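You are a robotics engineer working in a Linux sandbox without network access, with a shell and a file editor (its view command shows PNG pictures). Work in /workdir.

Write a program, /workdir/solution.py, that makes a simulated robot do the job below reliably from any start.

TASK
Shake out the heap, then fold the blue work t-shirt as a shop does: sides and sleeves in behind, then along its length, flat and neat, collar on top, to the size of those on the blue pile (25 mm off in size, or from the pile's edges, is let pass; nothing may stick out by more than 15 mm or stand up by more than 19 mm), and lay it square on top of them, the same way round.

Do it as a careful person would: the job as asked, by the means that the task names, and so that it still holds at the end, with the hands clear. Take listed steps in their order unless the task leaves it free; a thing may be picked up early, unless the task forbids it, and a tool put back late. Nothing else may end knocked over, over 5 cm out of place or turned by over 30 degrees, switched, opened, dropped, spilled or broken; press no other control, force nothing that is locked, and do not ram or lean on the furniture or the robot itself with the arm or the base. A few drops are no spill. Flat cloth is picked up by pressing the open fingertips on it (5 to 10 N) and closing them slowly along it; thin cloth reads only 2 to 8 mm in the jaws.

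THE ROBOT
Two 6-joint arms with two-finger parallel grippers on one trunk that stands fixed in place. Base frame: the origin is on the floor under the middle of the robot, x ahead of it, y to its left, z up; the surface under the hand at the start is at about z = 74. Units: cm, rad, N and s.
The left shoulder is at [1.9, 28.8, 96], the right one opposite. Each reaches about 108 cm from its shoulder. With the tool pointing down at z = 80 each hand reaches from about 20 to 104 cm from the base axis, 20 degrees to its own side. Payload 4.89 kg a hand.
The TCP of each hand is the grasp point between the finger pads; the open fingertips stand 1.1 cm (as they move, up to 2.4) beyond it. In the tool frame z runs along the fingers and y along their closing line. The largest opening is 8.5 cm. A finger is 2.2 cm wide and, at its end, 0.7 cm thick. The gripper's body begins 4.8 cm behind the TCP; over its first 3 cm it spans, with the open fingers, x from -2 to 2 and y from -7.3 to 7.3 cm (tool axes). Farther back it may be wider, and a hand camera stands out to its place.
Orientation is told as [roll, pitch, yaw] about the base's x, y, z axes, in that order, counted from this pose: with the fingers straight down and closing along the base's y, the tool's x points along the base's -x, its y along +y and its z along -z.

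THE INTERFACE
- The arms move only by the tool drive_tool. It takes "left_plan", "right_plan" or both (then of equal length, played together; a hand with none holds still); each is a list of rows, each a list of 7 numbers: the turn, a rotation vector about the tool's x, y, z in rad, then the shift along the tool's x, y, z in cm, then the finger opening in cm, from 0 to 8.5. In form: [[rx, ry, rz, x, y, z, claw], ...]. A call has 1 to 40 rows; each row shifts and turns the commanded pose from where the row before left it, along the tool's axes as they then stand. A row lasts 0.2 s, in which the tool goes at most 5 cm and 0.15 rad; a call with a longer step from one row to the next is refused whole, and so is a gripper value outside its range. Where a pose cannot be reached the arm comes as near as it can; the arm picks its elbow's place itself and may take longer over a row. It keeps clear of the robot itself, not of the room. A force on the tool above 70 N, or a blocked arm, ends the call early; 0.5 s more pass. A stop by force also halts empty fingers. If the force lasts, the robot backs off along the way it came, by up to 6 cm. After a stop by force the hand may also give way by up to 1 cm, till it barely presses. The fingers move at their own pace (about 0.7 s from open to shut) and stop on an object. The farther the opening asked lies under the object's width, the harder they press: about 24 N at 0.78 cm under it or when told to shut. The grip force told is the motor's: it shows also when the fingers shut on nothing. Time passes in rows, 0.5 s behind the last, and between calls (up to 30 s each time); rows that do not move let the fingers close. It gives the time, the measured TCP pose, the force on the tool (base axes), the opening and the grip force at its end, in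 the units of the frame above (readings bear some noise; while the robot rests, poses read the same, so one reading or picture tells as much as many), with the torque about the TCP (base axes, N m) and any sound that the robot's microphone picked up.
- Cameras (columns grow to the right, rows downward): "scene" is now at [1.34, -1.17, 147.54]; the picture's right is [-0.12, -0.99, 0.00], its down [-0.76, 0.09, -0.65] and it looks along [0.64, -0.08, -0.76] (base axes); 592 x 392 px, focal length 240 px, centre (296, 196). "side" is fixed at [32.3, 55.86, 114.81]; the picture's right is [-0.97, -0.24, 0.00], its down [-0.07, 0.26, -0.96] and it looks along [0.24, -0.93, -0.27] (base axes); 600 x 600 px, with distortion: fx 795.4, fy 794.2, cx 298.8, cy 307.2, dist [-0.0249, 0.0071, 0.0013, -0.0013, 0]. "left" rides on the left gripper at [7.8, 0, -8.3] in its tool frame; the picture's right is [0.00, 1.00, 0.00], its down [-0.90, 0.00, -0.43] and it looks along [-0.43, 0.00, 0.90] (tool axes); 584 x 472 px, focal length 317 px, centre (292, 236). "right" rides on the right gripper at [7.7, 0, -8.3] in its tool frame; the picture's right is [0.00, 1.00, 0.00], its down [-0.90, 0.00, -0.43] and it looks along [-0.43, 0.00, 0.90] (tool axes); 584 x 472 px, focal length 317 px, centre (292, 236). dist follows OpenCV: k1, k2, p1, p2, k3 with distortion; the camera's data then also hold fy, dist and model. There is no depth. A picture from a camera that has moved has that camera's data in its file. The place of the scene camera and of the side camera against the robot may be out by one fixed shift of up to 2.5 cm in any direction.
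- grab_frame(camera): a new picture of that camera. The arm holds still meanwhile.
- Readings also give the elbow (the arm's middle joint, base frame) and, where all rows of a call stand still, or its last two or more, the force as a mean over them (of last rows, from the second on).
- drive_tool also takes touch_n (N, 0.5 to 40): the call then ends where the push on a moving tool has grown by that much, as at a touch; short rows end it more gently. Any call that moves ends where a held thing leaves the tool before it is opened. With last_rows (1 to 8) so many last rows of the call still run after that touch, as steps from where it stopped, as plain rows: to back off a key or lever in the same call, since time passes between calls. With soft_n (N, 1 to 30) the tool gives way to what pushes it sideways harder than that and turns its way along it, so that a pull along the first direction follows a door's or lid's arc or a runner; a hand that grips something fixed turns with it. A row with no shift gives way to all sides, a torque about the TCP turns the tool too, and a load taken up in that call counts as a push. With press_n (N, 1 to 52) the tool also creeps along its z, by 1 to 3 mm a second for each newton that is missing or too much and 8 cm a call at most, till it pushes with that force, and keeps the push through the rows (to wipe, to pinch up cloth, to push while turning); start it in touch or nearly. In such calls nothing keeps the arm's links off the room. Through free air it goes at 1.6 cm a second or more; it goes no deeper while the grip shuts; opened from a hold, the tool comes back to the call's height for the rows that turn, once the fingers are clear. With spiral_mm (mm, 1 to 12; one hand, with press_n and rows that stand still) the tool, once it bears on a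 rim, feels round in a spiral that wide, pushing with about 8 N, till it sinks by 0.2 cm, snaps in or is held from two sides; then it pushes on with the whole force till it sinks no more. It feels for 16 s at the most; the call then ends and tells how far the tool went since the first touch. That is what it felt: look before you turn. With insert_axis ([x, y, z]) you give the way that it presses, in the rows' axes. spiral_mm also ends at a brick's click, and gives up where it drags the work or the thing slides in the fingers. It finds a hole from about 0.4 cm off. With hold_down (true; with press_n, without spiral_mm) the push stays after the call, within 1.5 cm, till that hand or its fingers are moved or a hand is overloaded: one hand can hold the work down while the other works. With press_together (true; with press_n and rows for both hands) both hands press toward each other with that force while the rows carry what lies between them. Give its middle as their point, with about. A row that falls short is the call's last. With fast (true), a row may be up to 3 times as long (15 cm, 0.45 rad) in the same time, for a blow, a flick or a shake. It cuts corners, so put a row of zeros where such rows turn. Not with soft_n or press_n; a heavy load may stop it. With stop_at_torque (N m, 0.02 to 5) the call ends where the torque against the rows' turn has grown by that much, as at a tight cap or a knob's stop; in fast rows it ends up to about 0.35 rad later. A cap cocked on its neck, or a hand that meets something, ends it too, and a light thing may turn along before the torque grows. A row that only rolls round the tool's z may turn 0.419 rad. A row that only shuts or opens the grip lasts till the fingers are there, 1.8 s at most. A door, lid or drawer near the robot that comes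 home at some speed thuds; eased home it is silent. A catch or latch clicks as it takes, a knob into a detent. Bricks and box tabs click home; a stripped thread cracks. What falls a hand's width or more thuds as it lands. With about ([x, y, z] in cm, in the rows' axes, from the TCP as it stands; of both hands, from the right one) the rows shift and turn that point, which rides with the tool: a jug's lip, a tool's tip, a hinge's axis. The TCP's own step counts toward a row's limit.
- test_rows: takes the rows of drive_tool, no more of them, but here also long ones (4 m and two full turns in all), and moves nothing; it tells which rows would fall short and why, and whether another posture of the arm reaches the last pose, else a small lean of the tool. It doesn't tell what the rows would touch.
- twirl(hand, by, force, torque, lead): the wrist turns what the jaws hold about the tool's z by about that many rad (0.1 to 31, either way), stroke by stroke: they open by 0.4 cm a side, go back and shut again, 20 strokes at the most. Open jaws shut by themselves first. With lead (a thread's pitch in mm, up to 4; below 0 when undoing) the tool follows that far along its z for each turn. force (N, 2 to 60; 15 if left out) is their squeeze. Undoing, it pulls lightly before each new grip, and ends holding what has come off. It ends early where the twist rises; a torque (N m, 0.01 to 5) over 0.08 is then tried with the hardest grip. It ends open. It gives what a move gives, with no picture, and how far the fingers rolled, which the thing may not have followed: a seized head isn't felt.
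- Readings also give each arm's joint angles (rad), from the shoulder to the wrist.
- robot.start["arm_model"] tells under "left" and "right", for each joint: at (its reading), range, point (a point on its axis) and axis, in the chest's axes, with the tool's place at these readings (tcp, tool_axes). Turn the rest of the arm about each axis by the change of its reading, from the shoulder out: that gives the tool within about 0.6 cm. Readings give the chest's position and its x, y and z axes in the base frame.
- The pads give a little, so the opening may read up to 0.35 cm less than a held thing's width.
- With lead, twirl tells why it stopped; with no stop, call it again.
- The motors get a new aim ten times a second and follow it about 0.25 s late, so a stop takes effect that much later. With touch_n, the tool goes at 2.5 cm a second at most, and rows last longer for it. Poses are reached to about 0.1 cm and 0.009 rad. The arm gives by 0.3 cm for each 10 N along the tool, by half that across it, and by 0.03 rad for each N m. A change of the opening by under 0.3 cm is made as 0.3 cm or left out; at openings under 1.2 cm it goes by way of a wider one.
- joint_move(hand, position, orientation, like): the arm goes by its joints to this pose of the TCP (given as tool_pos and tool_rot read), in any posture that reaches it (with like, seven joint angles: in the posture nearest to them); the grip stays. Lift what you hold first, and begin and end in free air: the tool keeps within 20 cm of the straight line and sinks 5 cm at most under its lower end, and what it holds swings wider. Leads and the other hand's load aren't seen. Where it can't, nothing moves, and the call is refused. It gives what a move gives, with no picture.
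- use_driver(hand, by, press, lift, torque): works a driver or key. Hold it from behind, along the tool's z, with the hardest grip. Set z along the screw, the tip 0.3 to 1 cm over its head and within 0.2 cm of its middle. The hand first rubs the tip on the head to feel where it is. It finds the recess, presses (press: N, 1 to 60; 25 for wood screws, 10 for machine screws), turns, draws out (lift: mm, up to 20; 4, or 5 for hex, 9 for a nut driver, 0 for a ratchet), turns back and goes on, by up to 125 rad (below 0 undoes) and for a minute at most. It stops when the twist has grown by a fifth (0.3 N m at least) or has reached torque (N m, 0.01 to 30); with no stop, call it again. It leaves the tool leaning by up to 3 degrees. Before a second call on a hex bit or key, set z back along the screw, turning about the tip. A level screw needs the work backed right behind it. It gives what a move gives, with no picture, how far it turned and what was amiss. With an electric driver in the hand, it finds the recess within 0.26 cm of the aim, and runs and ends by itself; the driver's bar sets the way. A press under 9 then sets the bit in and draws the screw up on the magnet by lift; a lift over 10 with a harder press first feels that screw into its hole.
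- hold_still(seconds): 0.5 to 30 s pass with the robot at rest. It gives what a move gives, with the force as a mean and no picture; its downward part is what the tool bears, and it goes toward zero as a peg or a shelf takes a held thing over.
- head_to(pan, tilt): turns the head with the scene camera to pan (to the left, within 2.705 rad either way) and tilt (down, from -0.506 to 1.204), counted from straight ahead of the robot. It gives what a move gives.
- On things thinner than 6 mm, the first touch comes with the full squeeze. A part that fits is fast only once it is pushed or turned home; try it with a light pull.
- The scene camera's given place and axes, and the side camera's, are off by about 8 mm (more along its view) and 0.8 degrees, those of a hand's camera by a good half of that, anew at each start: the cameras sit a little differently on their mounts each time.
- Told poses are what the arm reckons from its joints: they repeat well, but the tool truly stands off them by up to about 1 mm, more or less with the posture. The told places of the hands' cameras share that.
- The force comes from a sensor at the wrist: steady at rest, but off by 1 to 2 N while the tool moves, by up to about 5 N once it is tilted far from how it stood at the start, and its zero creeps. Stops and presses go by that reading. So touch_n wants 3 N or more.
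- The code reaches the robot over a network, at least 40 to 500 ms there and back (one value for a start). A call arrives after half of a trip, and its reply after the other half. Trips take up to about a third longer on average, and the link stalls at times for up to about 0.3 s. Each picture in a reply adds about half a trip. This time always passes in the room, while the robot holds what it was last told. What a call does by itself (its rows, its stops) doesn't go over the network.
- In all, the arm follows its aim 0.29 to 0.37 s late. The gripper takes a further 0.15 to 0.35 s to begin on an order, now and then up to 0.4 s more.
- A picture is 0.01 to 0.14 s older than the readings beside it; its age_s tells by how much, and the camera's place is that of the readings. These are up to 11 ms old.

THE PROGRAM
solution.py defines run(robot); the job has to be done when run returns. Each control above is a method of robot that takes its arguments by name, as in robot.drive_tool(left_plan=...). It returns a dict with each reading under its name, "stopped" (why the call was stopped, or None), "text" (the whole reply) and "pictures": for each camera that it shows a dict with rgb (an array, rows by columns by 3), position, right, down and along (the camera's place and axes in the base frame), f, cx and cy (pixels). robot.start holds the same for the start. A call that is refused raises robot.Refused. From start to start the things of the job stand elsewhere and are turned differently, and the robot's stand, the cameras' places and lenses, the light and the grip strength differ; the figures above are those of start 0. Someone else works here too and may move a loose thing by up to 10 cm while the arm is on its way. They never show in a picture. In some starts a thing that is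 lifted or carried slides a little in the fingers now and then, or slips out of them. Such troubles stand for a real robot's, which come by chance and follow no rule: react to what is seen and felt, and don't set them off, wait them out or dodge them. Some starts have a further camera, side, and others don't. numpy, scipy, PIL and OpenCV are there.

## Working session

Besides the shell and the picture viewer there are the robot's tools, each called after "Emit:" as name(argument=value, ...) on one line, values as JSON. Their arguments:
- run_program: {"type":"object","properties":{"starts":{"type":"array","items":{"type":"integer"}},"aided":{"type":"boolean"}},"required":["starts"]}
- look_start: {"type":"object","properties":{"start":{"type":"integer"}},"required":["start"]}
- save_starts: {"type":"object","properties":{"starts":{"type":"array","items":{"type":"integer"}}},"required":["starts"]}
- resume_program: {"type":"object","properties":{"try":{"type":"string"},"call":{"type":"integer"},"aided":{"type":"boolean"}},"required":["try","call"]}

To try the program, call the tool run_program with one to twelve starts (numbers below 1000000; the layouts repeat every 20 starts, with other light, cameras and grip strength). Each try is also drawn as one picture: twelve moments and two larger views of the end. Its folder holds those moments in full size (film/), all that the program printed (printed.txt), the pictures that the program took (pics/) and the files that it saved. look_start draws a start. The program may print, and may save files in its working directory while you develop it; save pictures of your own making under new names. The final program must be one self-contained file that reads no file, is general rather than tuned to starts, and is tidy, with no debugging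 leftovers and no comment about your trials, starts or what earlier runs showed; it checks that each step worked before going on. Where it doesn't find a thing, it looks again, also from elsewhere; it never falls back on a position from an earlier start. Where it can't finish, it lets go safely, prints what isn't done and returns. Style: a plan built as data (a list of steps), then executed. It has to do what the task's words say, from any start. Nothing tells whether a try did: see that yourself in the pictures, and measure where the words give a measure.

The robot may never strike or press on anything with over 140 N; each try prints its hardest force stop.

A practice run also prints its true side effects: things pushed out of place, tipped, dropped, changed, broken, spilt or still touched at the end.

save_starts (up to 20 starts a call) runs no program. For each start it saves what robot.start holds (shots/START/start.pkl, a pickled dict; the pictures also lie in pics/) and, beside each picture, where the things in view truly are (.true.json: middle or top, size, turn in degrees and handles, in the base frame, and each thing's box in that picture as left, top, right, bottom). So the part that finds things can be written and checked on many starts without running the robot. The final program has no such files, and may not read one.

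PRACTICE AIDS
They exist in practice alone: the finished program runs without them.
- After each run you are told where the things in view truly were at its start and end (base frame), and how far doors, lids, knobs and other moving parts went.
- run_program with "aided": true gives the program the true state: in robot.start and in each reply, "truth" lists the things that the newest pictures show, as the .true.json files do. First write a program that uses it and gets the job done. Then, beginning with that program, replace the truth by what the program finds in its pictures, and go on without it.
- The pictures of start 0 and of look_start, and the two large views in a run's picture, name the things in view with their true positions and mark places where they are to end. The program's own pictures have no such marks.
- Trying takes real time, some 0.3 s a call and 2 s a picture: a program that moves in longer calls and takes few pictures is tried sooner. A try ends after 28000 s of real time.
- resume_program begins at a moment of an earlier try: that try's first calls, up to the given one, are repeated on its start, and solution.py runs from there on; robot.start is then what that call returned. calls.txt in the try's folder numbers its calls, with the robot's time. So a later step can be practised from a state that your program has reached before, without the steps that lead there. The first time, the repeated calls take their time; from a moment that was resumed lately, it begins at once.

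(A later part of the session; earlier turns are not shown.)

```bash
cd /workdir; cat src/b_see.py
```

```text
# ---------------------------------------------------------------- seeing

PIXELS = 4.0                                    # of the plan view, per cm
CORNER = np.array([16.0, -64.0])                # base x, y of the plan view's first pixel
GRID = CORNER + np.stack(np.indices((392, 568)), -1) / PIXELS
NEAR_BENCH = (GRID > [BENCH_X[0] - 4, BENCH_Y[0] - 1]).all(-1) & (GRID < [BENCH_X[1] + 1, BENCH_Y[1]]).all(-1)
RIB_PITCH = 1.24
NECKLINE = np.array([(2.4, 0), (2.0, 4.0), (0.2, 7.9), (1.8, 9.7), (6.8, 21.0)])    # along, across


def project(picture, points):
    """The columns and rows at which a picture shows points in space."""
    rays = points - picture['position']
    scale = picture['f'] / np.maximum(rays @ picture['along'], 1e-3)
    return np.array([picture['cx'] + scale * (rays @ picture['right']), picture['cy'] + scale * (rays @ picture['down'])])


def resample(pictures, points):
    """What the pictures show at a grid of points in space, blended, and where any of them shows it."""
    total, weights = np.zeros(points.shape), np.zeros(points.shape[:2])
    for picture in pictures:
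        u, v = project(picture, points)
        rgb = np.ascontiguousarray(picture['rgb'])
        margin = np.min([u, rgb.shape[1] - 1 - u, v, picture.get('last_row', rgb.shape[0] - 1) - v], 0)
        weight = np.clip(margin / 25, 0, 1) ** 2
        total += weight[..., None] * cv2.remap(rgb, u.astype('f'), v.astype('f'), cv2.INTER_LINEAR)
        weights += weight
    return (total / np.maximum(weights, 1e-9)[..., None]).astype('f'), weights > 0


def plan_view(pictures, z):
    return resample(pictures, np.dstack([GRID, np.full(GRID.shape[:2], z)]))


def remounted(picture, error):
    """The picture with its camera shifted and turned along its own right, down and along axes."""
    axes = np.array([picture['right'], picture['down'], picture['along']]).T
    right, down, along = (axes @ Rotation.from_rotvec(error[3:6]).as_matrix()).T
    return {**picture, 'position': picture['position'] + axes @ error[:3], 'right': right, 'down': down, 'along': along}


def camera_aim(camera_point, tilt, yaw=0.0):
    """The aim that puts a hand's camera at a point, looking down and by tilt ahead."""
    lean = heading(yaw) * (tilt - 0.444)
    return to(np.asarray(camera_point) - tool_axes(yaw, lean) @ [7.8, 0, -8.3], yaw, lean, 8.5)


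def hand_picture(arms, hand):
    """A hand camera's picture, marked to be used only above the fingertips."""
    picture = remounted(arms.picture(hand), arms.mount_error[hand])
    picture['last_row'] = picture['cy'] + 0.12 * picture['f']
    return picture


def scene_picture(arms):
    return remounted(arms.picture('scene'), arms.mount_error['scene'])


def look_down(arms, over, tilts=(0.19, 0.72)):
    """Pictures from the left hand's camera, high over a point, with the right hand out of the way."""
    pictures = []
    for tilt in tilts:
        arms.move([dict(left=camera_aim([*over, 126], tilt), right=parked('right'))])
        pictures.append(hand_picture(arms, 'left'))
    return pictures


def blue(view):
    red, green, blue_ = cv2.GaussianBlur(view, (0, 0), 0.8).transpose(2, 0, 1)
    return ((blue_ - red) / (blue_ + red + 12) > 0.17) & (green < 150)


def patches(mask):
    """A mask's separate patches with their holes filled, the largest first."""
    labels, count = ndimage.label(ndimage.binary_opening(mask, iterations=2))
    areas = np.bincount(labels.ravel(), minlength=count + 1)[1:]
    return [ndimage.binary_fill_holes(labels == 1 + k) for k in np.argsort(-areas)[:4] if areas[k] > 40 * PIXELS ** 2]


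def depth_in(mask):
    """How many pixels inside a mask's outline each pixel lies; below 0 outside."""
    return ndimage.distance_transform_edt(mask) - ndimage.distance_transform_edt(~mask)


def align_scene(arms, cloth):
    """Finds the error in the scene camera's place, from the shirt's outline as a hand's camera has seen it."""
    picture = arms.picture('scene')
    inside = depth_in(ndimage.binary_closing(blue(picture['rgb'].astype('f')), iterations=2))
    outline = GRID[cloth & ~ndimage.binary_erosion(cloth)][::5]
    outline = np.c_[outline, np.full(len(outline), BENCH_Z + 0.4)]

    def misfit(error):
        off = ndimage.map_coordinates(inside, project(remounted(picture, error), outline)[::-1], order=1, mode='nearest')
        return np.r_[off, error / [1.0, 1.0, 1.0, 0.01, 0.01, 0.01]]

    arms.mount_error['scene'] = optimize.least_squares(misfit, np.zeros(6), loss='soft_l1', x_scale='jac').x


def area(mask):
    return mask.sum() / PIXELS ** 2


def polygon(mask, tolerance):
    """The corners of a mask's outline, counter-clockwise."""
    contours, _ = cv2.findContours(mask.astype('u1'), cv2.RETR_EXTERNAL, cv2.CHAIN_APPROX_NONE)
    corners = CORNER + cv2.approxPolyDP(max(contours, key=len), tolerance * PIXELS, True)[:, 0, ::-1] / PIXELS
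    return corners if cv2.contourArea(corners.astype('f'), True) > 0 else corners[::-1]


def box_round(mask, angle=0.0, trim=0.6):
    """The snuggest rectangle round a mask, but for stray bits, lying roughly along angle."""
    points, boxes = GRID[mask][::3], []
    for turn in angle + np.radians(np.arange(-40, 40, 0.5)):
        box = Frame(np.zeros(2), turn)
        low, high = np.percentile(box.local(points), [trim, 100 - trim], axis=0)
        length, width = (high - low) / (1 - trim / 50)
        boxes.append(Frame(box.at(*(low + high) / 2 - [length / 2, 0]), turn, length, width))
    return min(boxes, key=lambda box: box.length * box.width)


def fit_neck(mask, guess, half_width, turn):
    """Fits the line of collar and shoulders to a mask's outline. Returns its frame and mean misfit."""
    across = np.arange(-half_width, half_width + 0.1, 0.5)
    line = np.c_[np.interp(np.abs(across), NECKLINE[:, 1], NECKLINE[:, 0]), across]
    inside = depth_in(mask) / PIXELS

    def frame(shift):
        return Frame(guess.at(*shift[:2]), guess.angle + turn * shift[2])

    def misfit(shift):
        neck = frame(shift)
        return ndimage.map_coordinates(inside, ((neck.origin + line @ neck.axes - CORNER) * PIXELS).T, order=1)

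    fits = [optimize.least_squares(misfit, [0, shift, 0], loss='soft_l1', f_scale=0.4, diff_step=1e-3, max_nfev=25)
            for shift in (-6, -3, 0.1, 3, 6)]
    best = min(fits, key=lambda fit: fit.cost)
    return frame(best.x), np.abs(best.fun).mean()


def rib_directions(view, mask):
    """The knit's ribs run from collar to hem. Gives their direction, doubled, as a complex number up to 1."""
    def smooth(image, cm):
        return cv2.GaussianBlur(image.astype('f'), (0, 0), cm * PIXELS)

    inner = ndimage.binary_erosion(mask & blue(view), iterations=2)
    grey = np.log(view.sum(2) + 30)
    grey = np.clip(grey - smooth(grey * inner, 0.6) / (smooth(inner, 0.6) + 1e-3), -0.03, 0.03) * inner
    places, total, weights = np.stack(np.indices(mask.shape), -1) / PIXELS, 0, 1e-30
    for angle in np.radians(np.arange(0, 180, 10)):
        phase = (places @ left_of(heading(angle))).astype('f') * (2 * np.pi / RIB_PITCH)
        weight = (smooth(grey * np.cos(phase), 1.5) ** 2 + smooth(grey * np.sin(phase), 1.5) ** 2).astype(float) ** 2
        total, weights = total + weight * np.exp(2j * angle), weights + weight
    return total / weights * inner


def bite_at(mask, corner, depth=1.4):
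    """Where to pinch a corner of the cloth."""
    cloth = GRID[mask]
    near = cloth[size(cloth - corner) < size(cloth - corner).min() + 6]
    close = near[size(near - corner) < size(near - corner).min() + 2.5]
    tip = close[np.argmax(close @ (corner - near.mean(0)))]
    return tip + depth * unit(near[size(near - tip) < 4].mean(0) - tip)


def corner_pairs(view, mask, just_held):
    """Pairs of outline corners, best first, by how likely they are the hem's ends or the two sleeves:
    sharp corners on a line across the ribs, best of all with a straight edge of the hem's length between."""
    cloth, ribs = GRID[mask], rib_directions(view, mask)[mask]
    corners = polygon(mask, 1.3)
    sharpness = [1 - (size(cloth - corner) < 6).sum() / (np.pi * (6 * PIXELS) ** 2 / 2) for corner in corners]
    pairs = []
    for i, j in combinations([k for k, sharp in enumerate(sharpness) if sharp > 0.22], 2):
        ends = corners[[i, j]]
        length = size(ends[1] - ends[0])
        chord = Frame(ends[0], angle_of(ends[1] - ends[0]), length, 12)
        band = chord.covers(cloth)
        if length < 30 or band.sum() < 3 * length * PIXELS ** 2:
            continue
        crossing = -(ribs[band] * np.exp(-2j * chord.angle)).real.sum() / max(np.count_nonzero(ribs[band]), 1)
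        bulge = min(np.abs(chord.local(part)[:, 1]).max() for part in (corners[i:j + 1], np.r_[corners[j:], corners[:i + 1]]))
        hem = (crossing > 0.35) * np.clip(2 - bulge / 3, 0, 1) * np.clip(1.3 - abs(length - 47) / 12, 0, 1)
        again = just_held is not None and size(ends[:, None] - just_held[None]).min(1).max() < 12
        pairs.append((crossing + hem + min(sharpness[i], 0.5) + min(sharpness[j], 0.5) + length / 200 - 1.5 * again, ends))
    return sorted(pairs, key=lambda pair: -pair[0])


def edge(frame, mask, along, side):
    """How far out from the middle line the cloth reaches, on one side."""
    local = frame.local(GRID[mask])
    across = np.sort(side * local[np.abs(local[:, 0] - along) < 1, 1])
    return across[-4] if len(across) > 8 else 0.0


def far_end(frame, mask, across, half_width=1.5):
    """How far along the cloth reaches, in one lane."""
    local = frame.local(GRID[mask])
    along = np.sort(local[np.abs(local[:, 1] - across) < half_width, 0])
    return along[-int(4 * half_width)] if len(along) > 8 * half_width else 0.0
```

```bash
cd /workdir; cat src/c_job.py | head -420
```

```text
# ---------------------------------------------------------------- handling cloth

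HANG_AT, HANG_Z = np.array([46.0, -2.0]), 150.0
THICK = 0.6                                     # jaws wider than this hold more than one corner


@dataclass
class Job:
    """What the steps know and hand on to one another."""
    arms: Arms
    pile: Frame = None
    pile_z: float = BENCH_Z + 3
    shirt: Frame = None
    cloth: np.ndarray = None                    # where the shirt was last seen in the plan view
    just_held: np.ndarray = None
    print_seen: bool = False


def shirt_in(job, pictures, z=BENCH_Z + 0.4):
    """The plan view of some pictures, and the shirt's patch in it."""
    view, valid = plan_view(pictures, z)
    found = patches(blue(view) & valid & NEAR_BENCH & ~job.pile.covers(GRID, 2.5))
    expect(found, 'the shirt is not to be seen')
    return view, found[0]


def survey(job, z=BENCH_Z + 0.4):
    view, job.cloth = shirt_in(job, look_down(job.arms, (53, -9)), z)
    return view, job.cloth


def pinch(arms, grips, z=BENCH_Z, opening=4.0, force=7):
    """Presses the open fingertips on the cloth and closes them along it; grips is hand -> (point, yaw)."""
    aside, over, near, down, nudge = {}, {}, {}, {}, {}
    for hand, (point, yaw) in grips.items():
        lean = lean_for(hand, [*point, z + 3])
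        if size(lean) > 0.01:                   # both fingertips have to stay level with the bench
            radial = nearest_angle(angle_of(lean), yaw, np.pi)
            yaw = radial + np.clip(yaw - radial, -0.6, 0.6)
            lean = heading(yaw) * (lean @ lean) / (heading(yaw) @ lean)
        tilt = size(lean)
        low = tips_at(point + unit(lean) * min(3 * tilt, 1) * 0.8 * np.cos(tilt),
                      z + 0.75 - 0.75 * (opening / 7) ** 2 * np.cos(tilt) + 1.1 * np.sin(tilt), lean)['point']
        aside[hand] = to([min(point[0], 70), SIDE[hand] * max(SIDE[hand] * point[1], 16), z + 28], yaw, claw=opening)
        over[hand], near[hand], down[hand] = (to(np.add(low, [0, 0, up]), yaw, lean, opening) for up in (11, 2, 0))
        nudge[hand] = np.r_[0.12 * heading(yaw), 0]
    arms.move([aside] * (len(grips) - 1) + [over, near, {**down, 'rows': 2}])
    closing = [opening, opening, *np.linspace(opening, 1.2, 5)[1:]]
    arms.move([{h: to(by=nudge[h] * (-1) ** k, claw=claw) for h in grips} for k, claw in enumerate(closing)]
              + [each(grips, claw=0), each(grips)], press_n=force)
    expect(all(arms.holds(h) for h in grips), 'a pinch has caught no cloth')


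def pinch_pair(arms, points, body, **how):
    """Pinches an edge with both hands, closing along the line between them; body is a point on the rest."""
    angle = angle_of(-left_of(points['left'] - points['right']))
    spin = np.pi * ((body - points['left']) @ heading(angle) > 0)
    grips = {}
    for h in HANDS:
        yaw = angle - SIDE[h] * spin
        arms.half_turn[h] = SIDE[h] * np.pi * (abs(yaw - arm_plane(h, points[h])[0]) > 3.5)
        grips[h] = points[h], yaw + arms.half_turn[h]
    pinch(arms, grips, **how)


def pinch_tip(job, hand, cloth, anchor):
    """Pinches the tip of the cloth that lies farthest from anchor, after a close look at it."""
    def tip_of(mask):
        points = GRID[mask & (GRID[..., 0] > BENCH_X[0] + 1)]
        expect(len(points), 'the shirt hangs off the bench')
        return points[np.argmax(size(points - anchor))]

    rough = tip_of(cloth)
    job.arms.move([{hand: camera_aim([*rough, BENCH_Z + 30], 0.26)}])
    _, cloth = shirt_in(job, [hand_picture(job.arms, hand)], BENCH_Z + 0.7)
    tip = tip_of(cloth & (size(GRID - rough) < 11))
    job.arms.half_turn[hand] = 0.0
    yaw = nearest_angle(angle_of(tip - anchor) + np.pi / 2, 0, np.pi)
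    pinch(job.arms, {hand: (bite_at(cloth, tip, 1.8), yaw)}, opening=4.5)


def shaking(hands):
    return [each(hands, by=[0, 0, -14]), each(hands, by=[0, 0, 14])] * 2


def trail(arms, hand):
    """Shakes the shirt from one hand and draws it aside, so that its lowest tip trails on the bench."""
    start, end = (-23, 38) if hand == 'left' else (18, -42)
    arms.move([{hand: to(by=[0, 0, 8]), OTHER[hand]: to(by=[0, 0, 8], claw=4.5)},
               {hand: to([50, (arms.place(hand)[1] + start) / 2, 122], 0), OTHER[hand]: parked(OTHER[hand])},
               {hand: to([46, start, 158])}, *shaking([hand]), {'rows': 2},
               {hand: to([56, (start + end) / 2, 132]), 'step': 9}, {hand: to([62, end, 102]), 'step': 7}])


def hang(job):
    """Hangs the shirt taut between the hands and shakes it. Returns how far down it reaches, and
    whether it hangs open from the hem's corners."""
    arms = job.arms
    span = np.clip(arms.span() - 3, 24, 64)
    arms.move([each(by=[0, 0, 10]), arms.abreast(HANG_AT + [9, 0], 108, span), arms.abreast(HANG_AT, HANG_Z, span)])
    arms.move([{'step': 1, **{h: to(by=[0, SIDE[h] * (82 - span) / 2, 0]) for h in HANDS}}], touch_n=3.5)
    span = arms.span() - 1.2
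    arms.move([arms.abreast(HANG_AT, HANG_Z, span), *shaking(HANDS), {'rows': 3}])
    expect(all(arms.holds(h) for h in HANDS), 'the shirt has slipped from a hand')
    down, across = np.meshgrid(np.arange(12, 85, 1 / PIXELS), np.arange(-30, 19, 1 / PIXELS), indexing='ij')
    view, valid = resample([arms.picture('scene')],
                           np.dstack([np.full(down.shape, HANG_AT[0]), HANG_AT[1] + across, HANG_Z - FINGERTIP - down]))
    found = patches(blue(view) & valid)
    if not found:
        return 12.0, False
    cloth = found[0]
    depth = down[cloth].max()
    shoulders = [down[cloth & (np.abs(across - lane) < 2)].max(initial=0) for lane in (-16, 16)]
    body = (np.abs(across) < 15) & (down < 48) & valid
    upright = abs(np.angle(rib_directions(view, cloth)[body].mean())) < 0.3
    job.print_seen = (cloth & ~blue(view) & (np.abs(across) < 12)).sum() > 8 * PIXELS ** 2
    return depth, 42 < span < 51 and 58 < depth < 74 and min(shoulders) > 49 and cloth[body].mean() > 0.95 and upright


def drag_on(arms, lane, span):
    """Waypoints that lower the hanging shirt before the bench and draw it on, the hands ending at lane's origin."""
    def way(x, z, **how):
        return arms.abreast(lane.at((x - lane.origin[0]) / np.cos(lane.angle)), z, span, lane.angle, **how)

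    before, end = BENCH_X[0] - 6, lane.origin[0]
    return [way(before, HANG_Z, step=8), {'rows': 2}, way(before, HANG_Z - 20), way(before + 18, BENCH_Z + 22, step=8),
            way(end - 15, BENCH_Z + 8, spin=0.4, step=8), way(end, BENCH_Z + 3.6, spin=0, step=5)]


def put_down(job, waypoints):
    """Plays the waypoints, lets go with both hands and notes where."""
    job.arms.move([*waypoints, each(claw=4.5), each(by=[0, 0, 12])])
    job.just_held = np.array([job.arms.place(h)[:2] for h in HANDS])
    job.arms.move([{h: parked(h) for h in HANDS}])


def spread(job, depth):
    """Lays the hanging shirt out on the bench."""
    span = job.arms.span()
    lane = Frame(np.array([np.clip(BENCH_X[0] + depth + 6, 84, 98), max(-13, span / 2 - 42)]), 0.0)
    put_down(job, drag_on(job.arms, lane, span))


def over_crease(hand, frame, side, along, across, crease, lean=0.0):
    """Waypoints that carry a pinched edge over a crease parallel to the middle line."""
    reach, outward = across - crease, side * frame.axes[1]
    return [{hand: tips_at(frame.at(along, side * (crease + out * reach)), BENCH_Z + up, outward * lean * part), 'step': 5}
            for out, up, part in ((0.5, 0.5 * reach, 0.3), (-0.25, 0.58 * reach, 0.7), (-1, 1.2 + lean / 2, 1))]


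def stroke_flat(hand, inward):
    """Waypoints that let go of a turned-in edge and lay it over with the outer finger."""
    return [{hand: to(claw=3.5)}, {hand: to(by=[*(2 * inward), 0.4]), 'rows': 2}, {hand: to(by=[0, 0, 9])}]


def collar_frame(mask, angle):
    """The frame of a shirt whose sides are folded in, from the collar along roughly angle; the collar's misfit."""
    box = box_round(mask, angle)
    neck, misfit = fit_neck(mask, Frame(box.at(-2), box.angle), box.width / 2 - 2, turn=0)
    start = box.local(neck.origin)[0]
    return Frame(box.at(start), box.angle, box.length - start, box.width), misfit


# ---------------------------------------------------------------- the steps

def see_pile(job, pictures):
    view, valid = plan_view(pictures, job.pile_z - 0.6)
    found = [(mask, box_round(mask, np.pi)) for mask in patches(blue(view) & valid & NEAR_BENCH)]
    found = [mask for mask, box in found if 600 < area(mask) > 0.9 * box.length * box.width and box.length < 50]
    return collar_frame(found[0], np.pi)[0] if found else None


def look_at_pile(job):
    """Measures the pile anew; it keeps the old measure while the shirt lies against the pile."""
    job.pile = see_pile(job, look_down(job.arms, job.pile.at(job.pile.length / 2), (0.02, 0.5))) or job.pile


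def calibrate(job):
    """Finds how the left hand's camera sits on its mount, from several views of the print on the pile."""
    pictures, spots = [], []
    for offset, tilt, yaw in (((0, 0, 46), 0.5, 0), ((0, 0, 46), 0.1, 0), ((0, -30, 46), 0.15, 0), ((0, -6, 24), 0.4, 0),
                              ((0, -6, 24), 0.1, -1.5), ((-12, -20, 44), -0.25, -1.5), ((6, -6, 44), 0.2, -2.6),
                              ((0, -4, 44), 0.3, -1.3)):
        job.arms.move([dict(left=camera_aim(np.r_[job.pile.at(job.pile.length / 2), job.pile_z] + offset, tilt, yaw))])
        picture = job.arms.picture('left')
        picture['last_row'] = picture['cy'] + 0.2 * picture['f']
        view, valid = plan_view([picture], job.pile_z)
        warm = np.clip((view[..., 0] - view[..., 2]) / (view.sum(2) + 30) + 0.03, 0, None) * job.pile.covers(GRID, -4)
        warm *= valid
        spot = (GRID * warm[..., None]).sum((0, 1)) / max(warm.sum(), 1e-9)
        if warm.sum() > 5 and valid[size(GRID - spot) < 8].all():
            pictures.append(picture)
            spots.append(np.r_[spot, job.pile_z])

    def misfit(guess):
        errors = [project(remounted(p, guess), np.r_[guess[6:], job.pile_z]) - project(p, s) for p, s in zip(pictures, spots)]
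        return np.r_[np.ravel(errors) / 0.5, guess[:6] / [0.5, 0.5, 0.8, 0.008, 0.008, 0.008]]

    if len(pictures) >= 4:
        job.arms.mount_error['left'] = optimize.least_squares(misfit, np.r_[np.zeros(6), spots[0][:2]]).x[:6]


def find_pile(job):
    arms, pictures, job.pile = job.arms, [], None
    arms.call('head_to', pan=0.0, tilt=0.8)
    for y in (40, 15, -15):
        pictures += look_down(arms, (53, y))
        job.pile = job.pile or see_pile(job, pictures[-2:])
        if job.pile:
            break
    expect(job.pile, 'the pile is not to be seen')
    arms.move([dict(left=tips_at(job.pile.at(job.pile.length / 2), BENCH_Z + 11, yaw=0, claw=0))])
    expect(arms.move([dict(left=to(by=[0, 0, -10]), step=1)], touch_n=3), 'the top of the pile is not to be felt')
    job.pile_z = arms.place('left')[2] - FINGERTIP
    arms.move([dict(left=to(by=[0, 0, 10], claw=4))])
    calibrate(job)
    look_at_pile(job)


def shake_out(job):
    """Goes from tip to lowest tip, hand to hand, till two far corners are held; then spreads the shirt."""
    arms = job.arms
    _, cloth = survey(job)
    middle = GRID[cloth].mean(0)
    hand = 'left' if GRID[cloth][np.argmax(size(GRID[cloth] - middle)), 1] > 10 else 'right'
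    if hand == 'right':
        arms.move([dict(left=parked('left'))])
    pinch_tip(job, hand, cloth, middle)
    for turn in range(4):
        trail(arms, hand)
        expect(arms.holds(hand), 'the shirt has slipped from the hand')
        thin, anchor = arms.width(hand) < THICK, arms.place(hand)[:2]
        _, cloth = shirt_in(job, [arms.picture('scene')])
        hand = OTHER[hand]
        pinch_tip(job, hand, cloth & (SIDE[hand] * (GRID[..., 1] - anchor[1]) > 24), anchor)
        if turn > 0 and thin:
            break
    spread(job, hang(job)[0])


def take_hem(job):
    """Takes up the likeliest pair of corners; if that is not the hem, spreading from it lays the hem bare."""
    for _ in range(3):
        view, cloth = survey(job)
        choices = []
        for score, ends in corner_pairs(view, cloth, job.just_held):
            ways = [dict(zip(HANDS, order)) for order in (ends, ends[::-1])]
            if score > 0.6 and max(map(room_for, ways)) > 0:
                choices.append(max(ways, key=room_for))
        expect(choices, 'no pair of corners lies open')
        pinch_pair(job.arms, {h: bite_at(cloth, choices[0][h]) for h in HANDS}, GRID[cloth].mean(0))
        depth, by_hem = hang(job)
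        if by_hem:
            return
        spread(job, depth)
    raise Setback('the hem has not come to hand')


def turn_round(job):
    """If the front faces the robot, lays the hem down pointing away from it and changes hands."""
    arms, span = job.arms, job.arms.span()
    if not job.print_seen:
        return
    put_down(job, [arms.abreast((50, -15), 134, span, 0.15), arms.abreast((56, -20), 106, span, 0.55, step=8),
                   arms.abreast((63, -14), 92, span, 1.25, 1.0, step=7), arms.abreast((64, 3), 77.6, span, np.pi / 2, 0, step=6)])
    _, cloth = survey(job)
    corners = {h: bite_at(cloth, held + [0, 3] + 3 * unit(held - job.just_held.mean(0)))
               for h, held in zip(HANDS, job.just_held[::-1])}
    pinch_pair(arms, corners, GRID[cloth].mean(0))
    expect(hang(job)[1], 'the shirt does not hang open from its hem')
    expect(not job.print_seen, 'the front still faces the robot')


def lay_face_down(job):
    """Lays the shirt beside the pile, collar near, and turns the hem's corners in before letting them go."""
    arms, span = job.arms, job.arms.span()
    beside = GRID[job.pile.covers(GRID) & (np.abs(GRID[..., 0] - BENCH_X[0] - 18) < 8)][:, 1].min() - 36
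    lane = Frame(np.array([BENCH_X[0] + 65, -4.0]), np.arctan2(-4 - beside, 47))
    waypoints = drag_on(arms, lane, span)
    for hand in HANDS:
        waypoints += over_crease(hand, lane, SIDE[hand], -0.5, span / 2, job.pile.width / 2 + 1.0)
        waypoints += stroke_flat(hand, -SIDE[hand] * lane.axes[1]) + [{hand: to([*lane.at(-12, SIDE[hand] * 26), BENCH_Z + 18])}]
    arms.move(waypoints)
    job.just_held = None
    view, cloth = survey(job)
    neck, misfit = fit_neck(cloth, Frame(lane.at(lane.local(GRID[cloth])[:, 0].min()), lane.angle), 18, turn=1)
    end = far_end(lane, cloth, 0, 6) - 2.5
    hem = lane.at(end, (edge(lane, cloth, end, 1) - edge(lane, cloth, end, -1)) / 2)
    job.shirt = Frame(neck.origin, angle_of(hem - neck.origin), size(hem - neck.origin) + 2.5)
    expect(misfit < 0.8 and job.shirt.length > 64, 'the shirt does not lie flat')
    expect((~blue(view) & ndimage.binary_erosion(cloth, iterations=8)).sum() < 8 * PIXELS ** 2, 'the shirt lies face up')


def fold_side(job, side):
    """Carries a sleeve over the back, which takes the whole side with it, and draws it on till the crease is
    right. The hand from the other side does it, so that the head keeps the crease in view."""
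    arms, shirt, half = job.arms, job.shirt, job.pile.width / 2
    hand, outward = 'right' if side > 0 else 'left', side * job.shirt.axes[1]
    along = 3 + max(range(12, 20), key=lambda along: edge(shirt, job.cloth, along, side))
    across = edge(shirt, job.cloth, along, side) - 1.4
    arms.move([{OTHER[hand]: parked(OTHER[hand])}])
    pinch(arms, {hand: (shirt.at(along, side * across), shirt.angle)}, opening=3.5)
    arms.move(over_crease(hand, shirt, side, along, across, half + 1.0, lean=0.5))
    for _ in range(2):
        _, cloth = shirt_in(job, [scene_picture(arms)], BENCH_Z + 0.9)
        shoulder, armpit = (np.clip(np.mean([edge(shirt, cloth, along, side) for along in band]) - half, 0, 3)
                            for band in ((7, 9, 11), (26, 30, 34)))
        if max(shoulder, armpit) < 0.5:
            break
        arms.move([{hand: to(by=[*(1.2 * (shoulder - armpit) * shirt.axes[0] - (shoulder + armpit) * outward), 0]), 'step': 2}])
    expect(arms.holds(hand), 'the sleeve has slipped from the hand')
    arms.move(stroke_flat(hand, -outward))


def fold_sides(job):
    arms = job.arms
    arms.move([dict(left=parked('left'))])
    align_scene(arms, job.cloth)
    for side in (1, -1):
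        fold_side(job, side)
    _, cloth = survey(job, BENCH_Z + 0.9)
    job.shirt, misfit = collar_frame(cloth, job.shirt.angle)
    expect(misfit < 1.0 and abs(job.shirt.width - job.pile.width) < 2.5, 'the sides have not folded in evenly')


def fold_length(job):
    """Carries the hem up to the shoulders, with the fingers tipped inward so that the sides stay turned in."""
    arms, shirt, cloth = job.arms, job.shirt, job.cloth
    across = {h: SIDE[h] * (edge(shirt, cloth, shirt.length - 3, SIDE[h]) - 1.5) for h in HANDS}
    points = {h: shirt.at(far_end(shirt, cloth, across[h] * 0.7) - 1.5, across[h]) for h in HANDS}
    pinch_pair(arms, points, shirt.origin, z=BENCH_Z + 0.2, opening=4.5)
    span, fold = size(points['left'] - points['right']), job.pile.length + 0.9
    reach = shirt.length - 1.5 - fold

    def way(out, up, spin, inward=0.62):
        return arms.abreast(shirt.at(fold + out * reach), BENCH_Z + FINGERTIP + up, span, shirt.angle, spin * np.pi, inward, step=6)

    arms.move([way(0.88, 5, 0.1, 0.2), way(0.5, 0.6 * reach, 0.3, 0.6), way(0.04, 0.9 * reach, 0.5),
               way(-0.45, 0.64 * reach, 0.75), way(-0.87, 0.27 * reach, 1), way(-1, 2.6, 1)])
    expect(all(arms.holds(h) for h in HANDS), 'the hem has slipped from a hand')
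    outward = {h: to(by=[*(4 * SIDE[h] * shirt.axes[1]), 1.5]) for h in HANDS}
    arms.move([each(claw=2.5), {**outward, 'rows': 3}, each(by=[0, 0, 12], lean=(0, 0))])
    _, cloth = survey(job, BENCH_Z + 1.5)
    job.shirt, misfit = collar_frame(cloth, shirt.angle)
    expect(abs(job.shirt.length - job.pile.length) < 3 and abs(job.shirt.width - job.pile.width) < 3,
           'the folded shirt is not the size of the pile')


def lay_on_pile(job):
    """Takes all layers at the shoulders, swings the folded shirt face up and lays it on the pile."""
    arms, shirt, along = job.arms, job.shirt, 7.4
    look_at_pile(job)
    pile, drop, top = job.pile, shirt.length - along, job.pile_z + FINGERTIP
    points = {h: shirt.at(along, SIDE[h] * (edge(shirt, job.cloth, along + 1, SIDE[h]) - 2.0)) for h in HANDS}
    pinch_pair(arms, points, shirt.at(shirt.length), z=BENCH_Z + 0.6, opening=6, force=9)
    span, end = size(points['left'] - points['right']), along + (pile.length - shirt.length) / 2

    def lift(along, z, spin=0.5):
        return arms.abreast(shirt.at(along), z, span, shirt.angle, spin * np.pi, step=6)

    def lay(along, up, spin=0.5, step=4):
        way = arms.abreast(pile.at(along), top + up, span, nearest_angle(pile.angle + np.pi, 0), spin * np.pi, step=step)
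        way['right']['lean'] = (0, 0.4)         # keeps its wrist away from the left arm
        return way

    arms.move([lift(along + 2, BENCH_Z + 8, 0.85), lift(along + 12, BENCH_Z + 21, 0.65),
               lift(shirt.length - 6, BENCH_Z + drop + 1), lift(shirt.length - 6, top + drop + 5),
               lay(end + drop + 1, drop + 4, step=6), {'rows': 7}])
    arms.move([lay(end + drop + 0.5, drop - 1), lay(end + 0.6 * drop, 0.75 * drop), lay(end + 0.25 * drop, 0.38 * drop, 0.25),
               lay(end + 2, 4, 0), lay(end, 1.3, 0, step=2)])
    outward = {h: to(by=[*(-3 * SIDE[h] * left_of(heading(pile.angle))), 0.4]) for h in HANDS}
    arms.move([each(claw=4.5), {**outward, 'rows': 2}, each(by=[-3, 0, 12])])
    look_down(arms, pile.at(pile.length / 2), (0.02, 0.5))


def let_go(job):
    """Sets down whatever is held in the middle of the bench, and takes the hands clear."""
    arms = job.arms
    holding = [h for h in HANDS if arms.holds(h)]
    half = min(arms.span() / 2, 20) if len(holding) == 2 else 0
    free = {h: parked(h) for h in HANDS if h not in holding}
    moves = [[{h: to(by=[0, 0, 6 * (arms.place(h)[2] < 130)]) for h in HANDS}, free]]
    if holding:
        moves += [[{h: to([x, SIDE[h] * half - 12, z], 0) for h in holding} for x, z in ((48, 145), (56, 115), (74, 82))]]
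    for waypoints in moves + [[each(claw=4.5), each(holding, by=[0, 0, 12])], [{h: parked(h) for h in HANDS}]]:
        try:
            arms.move(waypoints)
        except (Setback, arms.robot.Refused):
            continue
    job.just_held = None


# ---------------------------------------------------------------- the plan

@dataclass
class Step:
    name: str
    do: Callable
    back_to: str                                # where to go on if the step does not come off


PLAN = [
    Step('find the pile', find_pile, back_to='find the pile'),
    Step('shake out the heap', shake_out, back_to='shake out the heap'),
    Step('take up the hem', take_hem, back_to='shake out the heap'),
    Step('turn the back to the robot', turn_round, back_to='take up the hem'),
    Step('lay the shirt face down', lay_face_down, back_to='take up the hem'),
    Step('fold in the sides and sleeves', fold_sides, back_to='shake out the heap'),
    Step('fold along the length', fold_length, back_to='shake out the heap'),
    Step('lay the shirt on the pile', lay_on_pile, back_to='shake out the heap'),
]
MOST_SETBACKS = 12


def run(robot):
    job, names = Job(Arms(robot)), [step.name for step in PLAN]
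    index = setbacks = 0
    while index < len(PLAN):
        step = PLAN[index]
        try:
```

```bash
cd /workdir; cat src/c_job.py | tail -n +421; cat src/hooks.py
```

```text
            step.do(job)
            index += 1
        except (Setback, robot.Refused) as reason:
            print(f'Could not {step.name}: {reason}')
            let_go(job)
            setbacks += 1
            if setbacks > MOST_SETBACKS:
                print('Not done:', '; '.join(names[index:]))
                return
            index = names.index(step.back_to)
    job.arms.move([{h: parked(h) for h in HANDS}])
    print('The shirt lies folded on the pile.')


# ---- practice-only logging
import time as _time, pickle as _pickle, traceback as _tb
_LOG=open('log.txt','w'); _TXT=open('texts.txt','w'); np.set_printoptions(legacy='1.25')
def _f(x):
    if isinstance(x,Frame): return f'F({x.origin[0]:.1f},{x.origin[1]:.1f},{np.degrees(x.angle):.1f}deg,{x.length:.1f}x{x.width:.1f})'
    if isinstance(x,np.ndarray): return str(np.round(x,1).tolist()).replace(' ','')
    if isinstance(x,(tuple,list)): return '('+','.join(map(_f,x))+')'
    if isinstance(x,dict): return _f(list(x.values()))
    return str(round(x,2)) if isinstance(x,float) else str(x)
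def log(*a): print(*map(_f,a),file=_LOG,flush=True)
class _Stop(BaseException): pass
_S=dict(n=0,truth='',t0=None,cap=1e9,last=None,step='',stop_at=())
_call=Arms.call
def _logged(s,name,**k):
    t=_time.time(); t0=s.reading['t']
    if _S['t0'] is None: _S['t0']=t0
    o=_call(s,name,**k); _S['n']+=1; L=s.reading; n=_S['n']
    tr=[x for x in (o.get('truth') or []) if x.get('name','').startswith('blue')]
    if name=='grab_frame':
        _pickle.dump({'pic':o['pictures'][k['camera']],'truth':o.get('truth'),'mount':s.mount_error.get(k['camera'])},open(f'p{n:03d}.pkl','wb'))
        if tr:
            x=str([tr[0][a] for a in ('top_z','own_corners','neck','lies_open')]).replace(' ',''); _S['last']=tr[0]
            if x!=_S['truth']: log(f'#{n} pic',k['camera'],x)
            _S['truth']=x
        return o
    extra=[l[:150] for l in o.get('text','').split('\n') if 'reach' in l or 'short' in l or 'sound' in l]
    log(f"#{n} t={L['t']} dt={L['t']-t0:.1f} n={max([len(v) for a,v in k.items() if a.endswith('plan')]+[0])} r={_time.time()-t:.0f}", *[f"|{np.round(L[h+'_tool_pos'],1).tolist()} w={L[h+'_grip_width']} F={np.round(L[h+'_wrist_force']).astype(int).tolist()}".replace(', ',',') for h in HANDS],(o.get('stopped') or '')[:90],*extra)
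    _TXT.write(f'#{n} {name} '+o.get('text','')+'\n'); _TXT.flush()
    if _S['step'] in _S.get('film',()) and name=='drive_tool' and min(L[h+'_tool_pos'][2] for h in HANDS)<100:
        try: cv2.imwrite(f's{n:03d}.jpg',s.robot.grab_frame(camera='side')['pictures']['side']['rgb'][:,:,::-1])
        except Exception as e: _S['film']=()
    return o
Arms.call=_logged
def keep(name,view,mask=None,marks=()):
    _pickle.dump({'view':np.ascontiguousarray(np.clip(view[:,:,::-1],0,255).astype('u1')),'mask':mask,'marks':marks,'truth':_S['last']},open(f"v{_S['n']:03d}_{name}.pkl",'wb'))
def _wrap(name,after):
    f=globals()[name]
    def g(*a,**k):
        r=f(*a,**k); after(r,*a,**k); return r
    globals()[name]=g
_wrap('survey',lambda r,job,*a,**k:keep(_S['step'],*r))
_wrap('see_pile',lambda r,job,p:log('  pile',r,job.pile_z))
_wrap('calibrate',lambda r,job:log('  mount',job.arms.mount_error['left']*[10,10,10,1000,1000,1000]))
_wrap('hang',lambda r,job:log('  hang',r,job.arms.span(),'print',job.print_seen))
_wrap('align_scene',lambda r,arms,c:log('  scene',arms.mount_error['scene']*[10,10,10,1000,1000,1000]))
_wrap('shirt_in',lambda r,job,p,*a:(keep('scene',*r),log('  edges',[(round(edge(job.shirt,r[1],v,1),1),round(edge(job.shirt,r[1],v,-1),1)) for v in (7,11,18,26,34,42,50,58,64)])) if _S['step']=='fold_sides' and len(p)==1 else 0)
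_wrap('fit_neck',lambda r,*a,**k:log('  neck',r))
_wrap('collar_frame',lambda r,m,a:log('  collar',r,[(round(edge(r[0],m,v,1),1),round(edge(r[0],m,v,-1),1)) for v in range(6,int(r[0].length),6)]))
_wrap('corner_pairs',lambda r,*a:log('  pairs',r[:3]))
_pinch=pinch
def pinch(arms,grips,**k):
    log('  pinch',list(grips),grips); _pinch(arms,grips,**k)
def _step(step):
    do=step.do; tag=do.__name__
    def g(job):
        t=job.arms.reading['t']-(_S['t0'] or 0)
        if t>_S['cap'] and tag in ('shake_out','take_hem'): log('CAP'); raise _Stop()
        _S['step']=tag; log('STEP',tag,job.shirt)
        try: do(job)
        except Setback as e:
            log('SETBACK',tag,e)
            if any(w in str(e) for w in _S.get('go_on',())): return
            if tag in _S['stop_at']: raise _Stop()
            raise
        if tag=='lay_on_pile': _final(job)
    step.do=g
def _side(job):
    P=job.pile; job.arms.move([dict(left=camera_aim([P.at(P.length/2)[0],4,84],1.35,1.57))]); job.arms.picture('left')
def _final(job):
    arms,P=job.arms,job.pile
    def top():
        pics=look_down(arms,P.at(P.length/2),(0.02,0.5))
        keep('pile',plan_view(pics,job.pile_z+1.8)[0],None,[[P.at(a,c) for a,c in ((0,-P.width/2),(0,P.width/2),(P.length,P.width/2),(P.length,-P.width/2))]])
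    top(); _side(job)
    if not _S.get('press'): return
    arms.move([dict(left=to(by=[0,0,15]))])
    for a,c in ((P.length-2.5,P.width/2-2.5),(P.length-2.5,0),(P.length-2.5,2.5-P.width/2)):
        X=P.at(a,c); lean=lean_for('left',[*X,82])
        arms.move([dict(left=tips_at(X,job.pile_z+9,lean,yaw=0,claw=2.0)),dict(left=to(by=[0,0,-4]))])
        arms.move([dict(left=to(by=[0,0,-6]),step=1)],touch_n=12); arms.move([dict(left=to(by=[0,0,9]))]); arms.picture('left')
    top(); _side(job)


for _s in PLAN: _step(_s)
_run=run
def run(robot):
    try: _run(robot)
    except _Stop: pass
    except Exception: log('CRASH',_tb.format_exc()); raise
```

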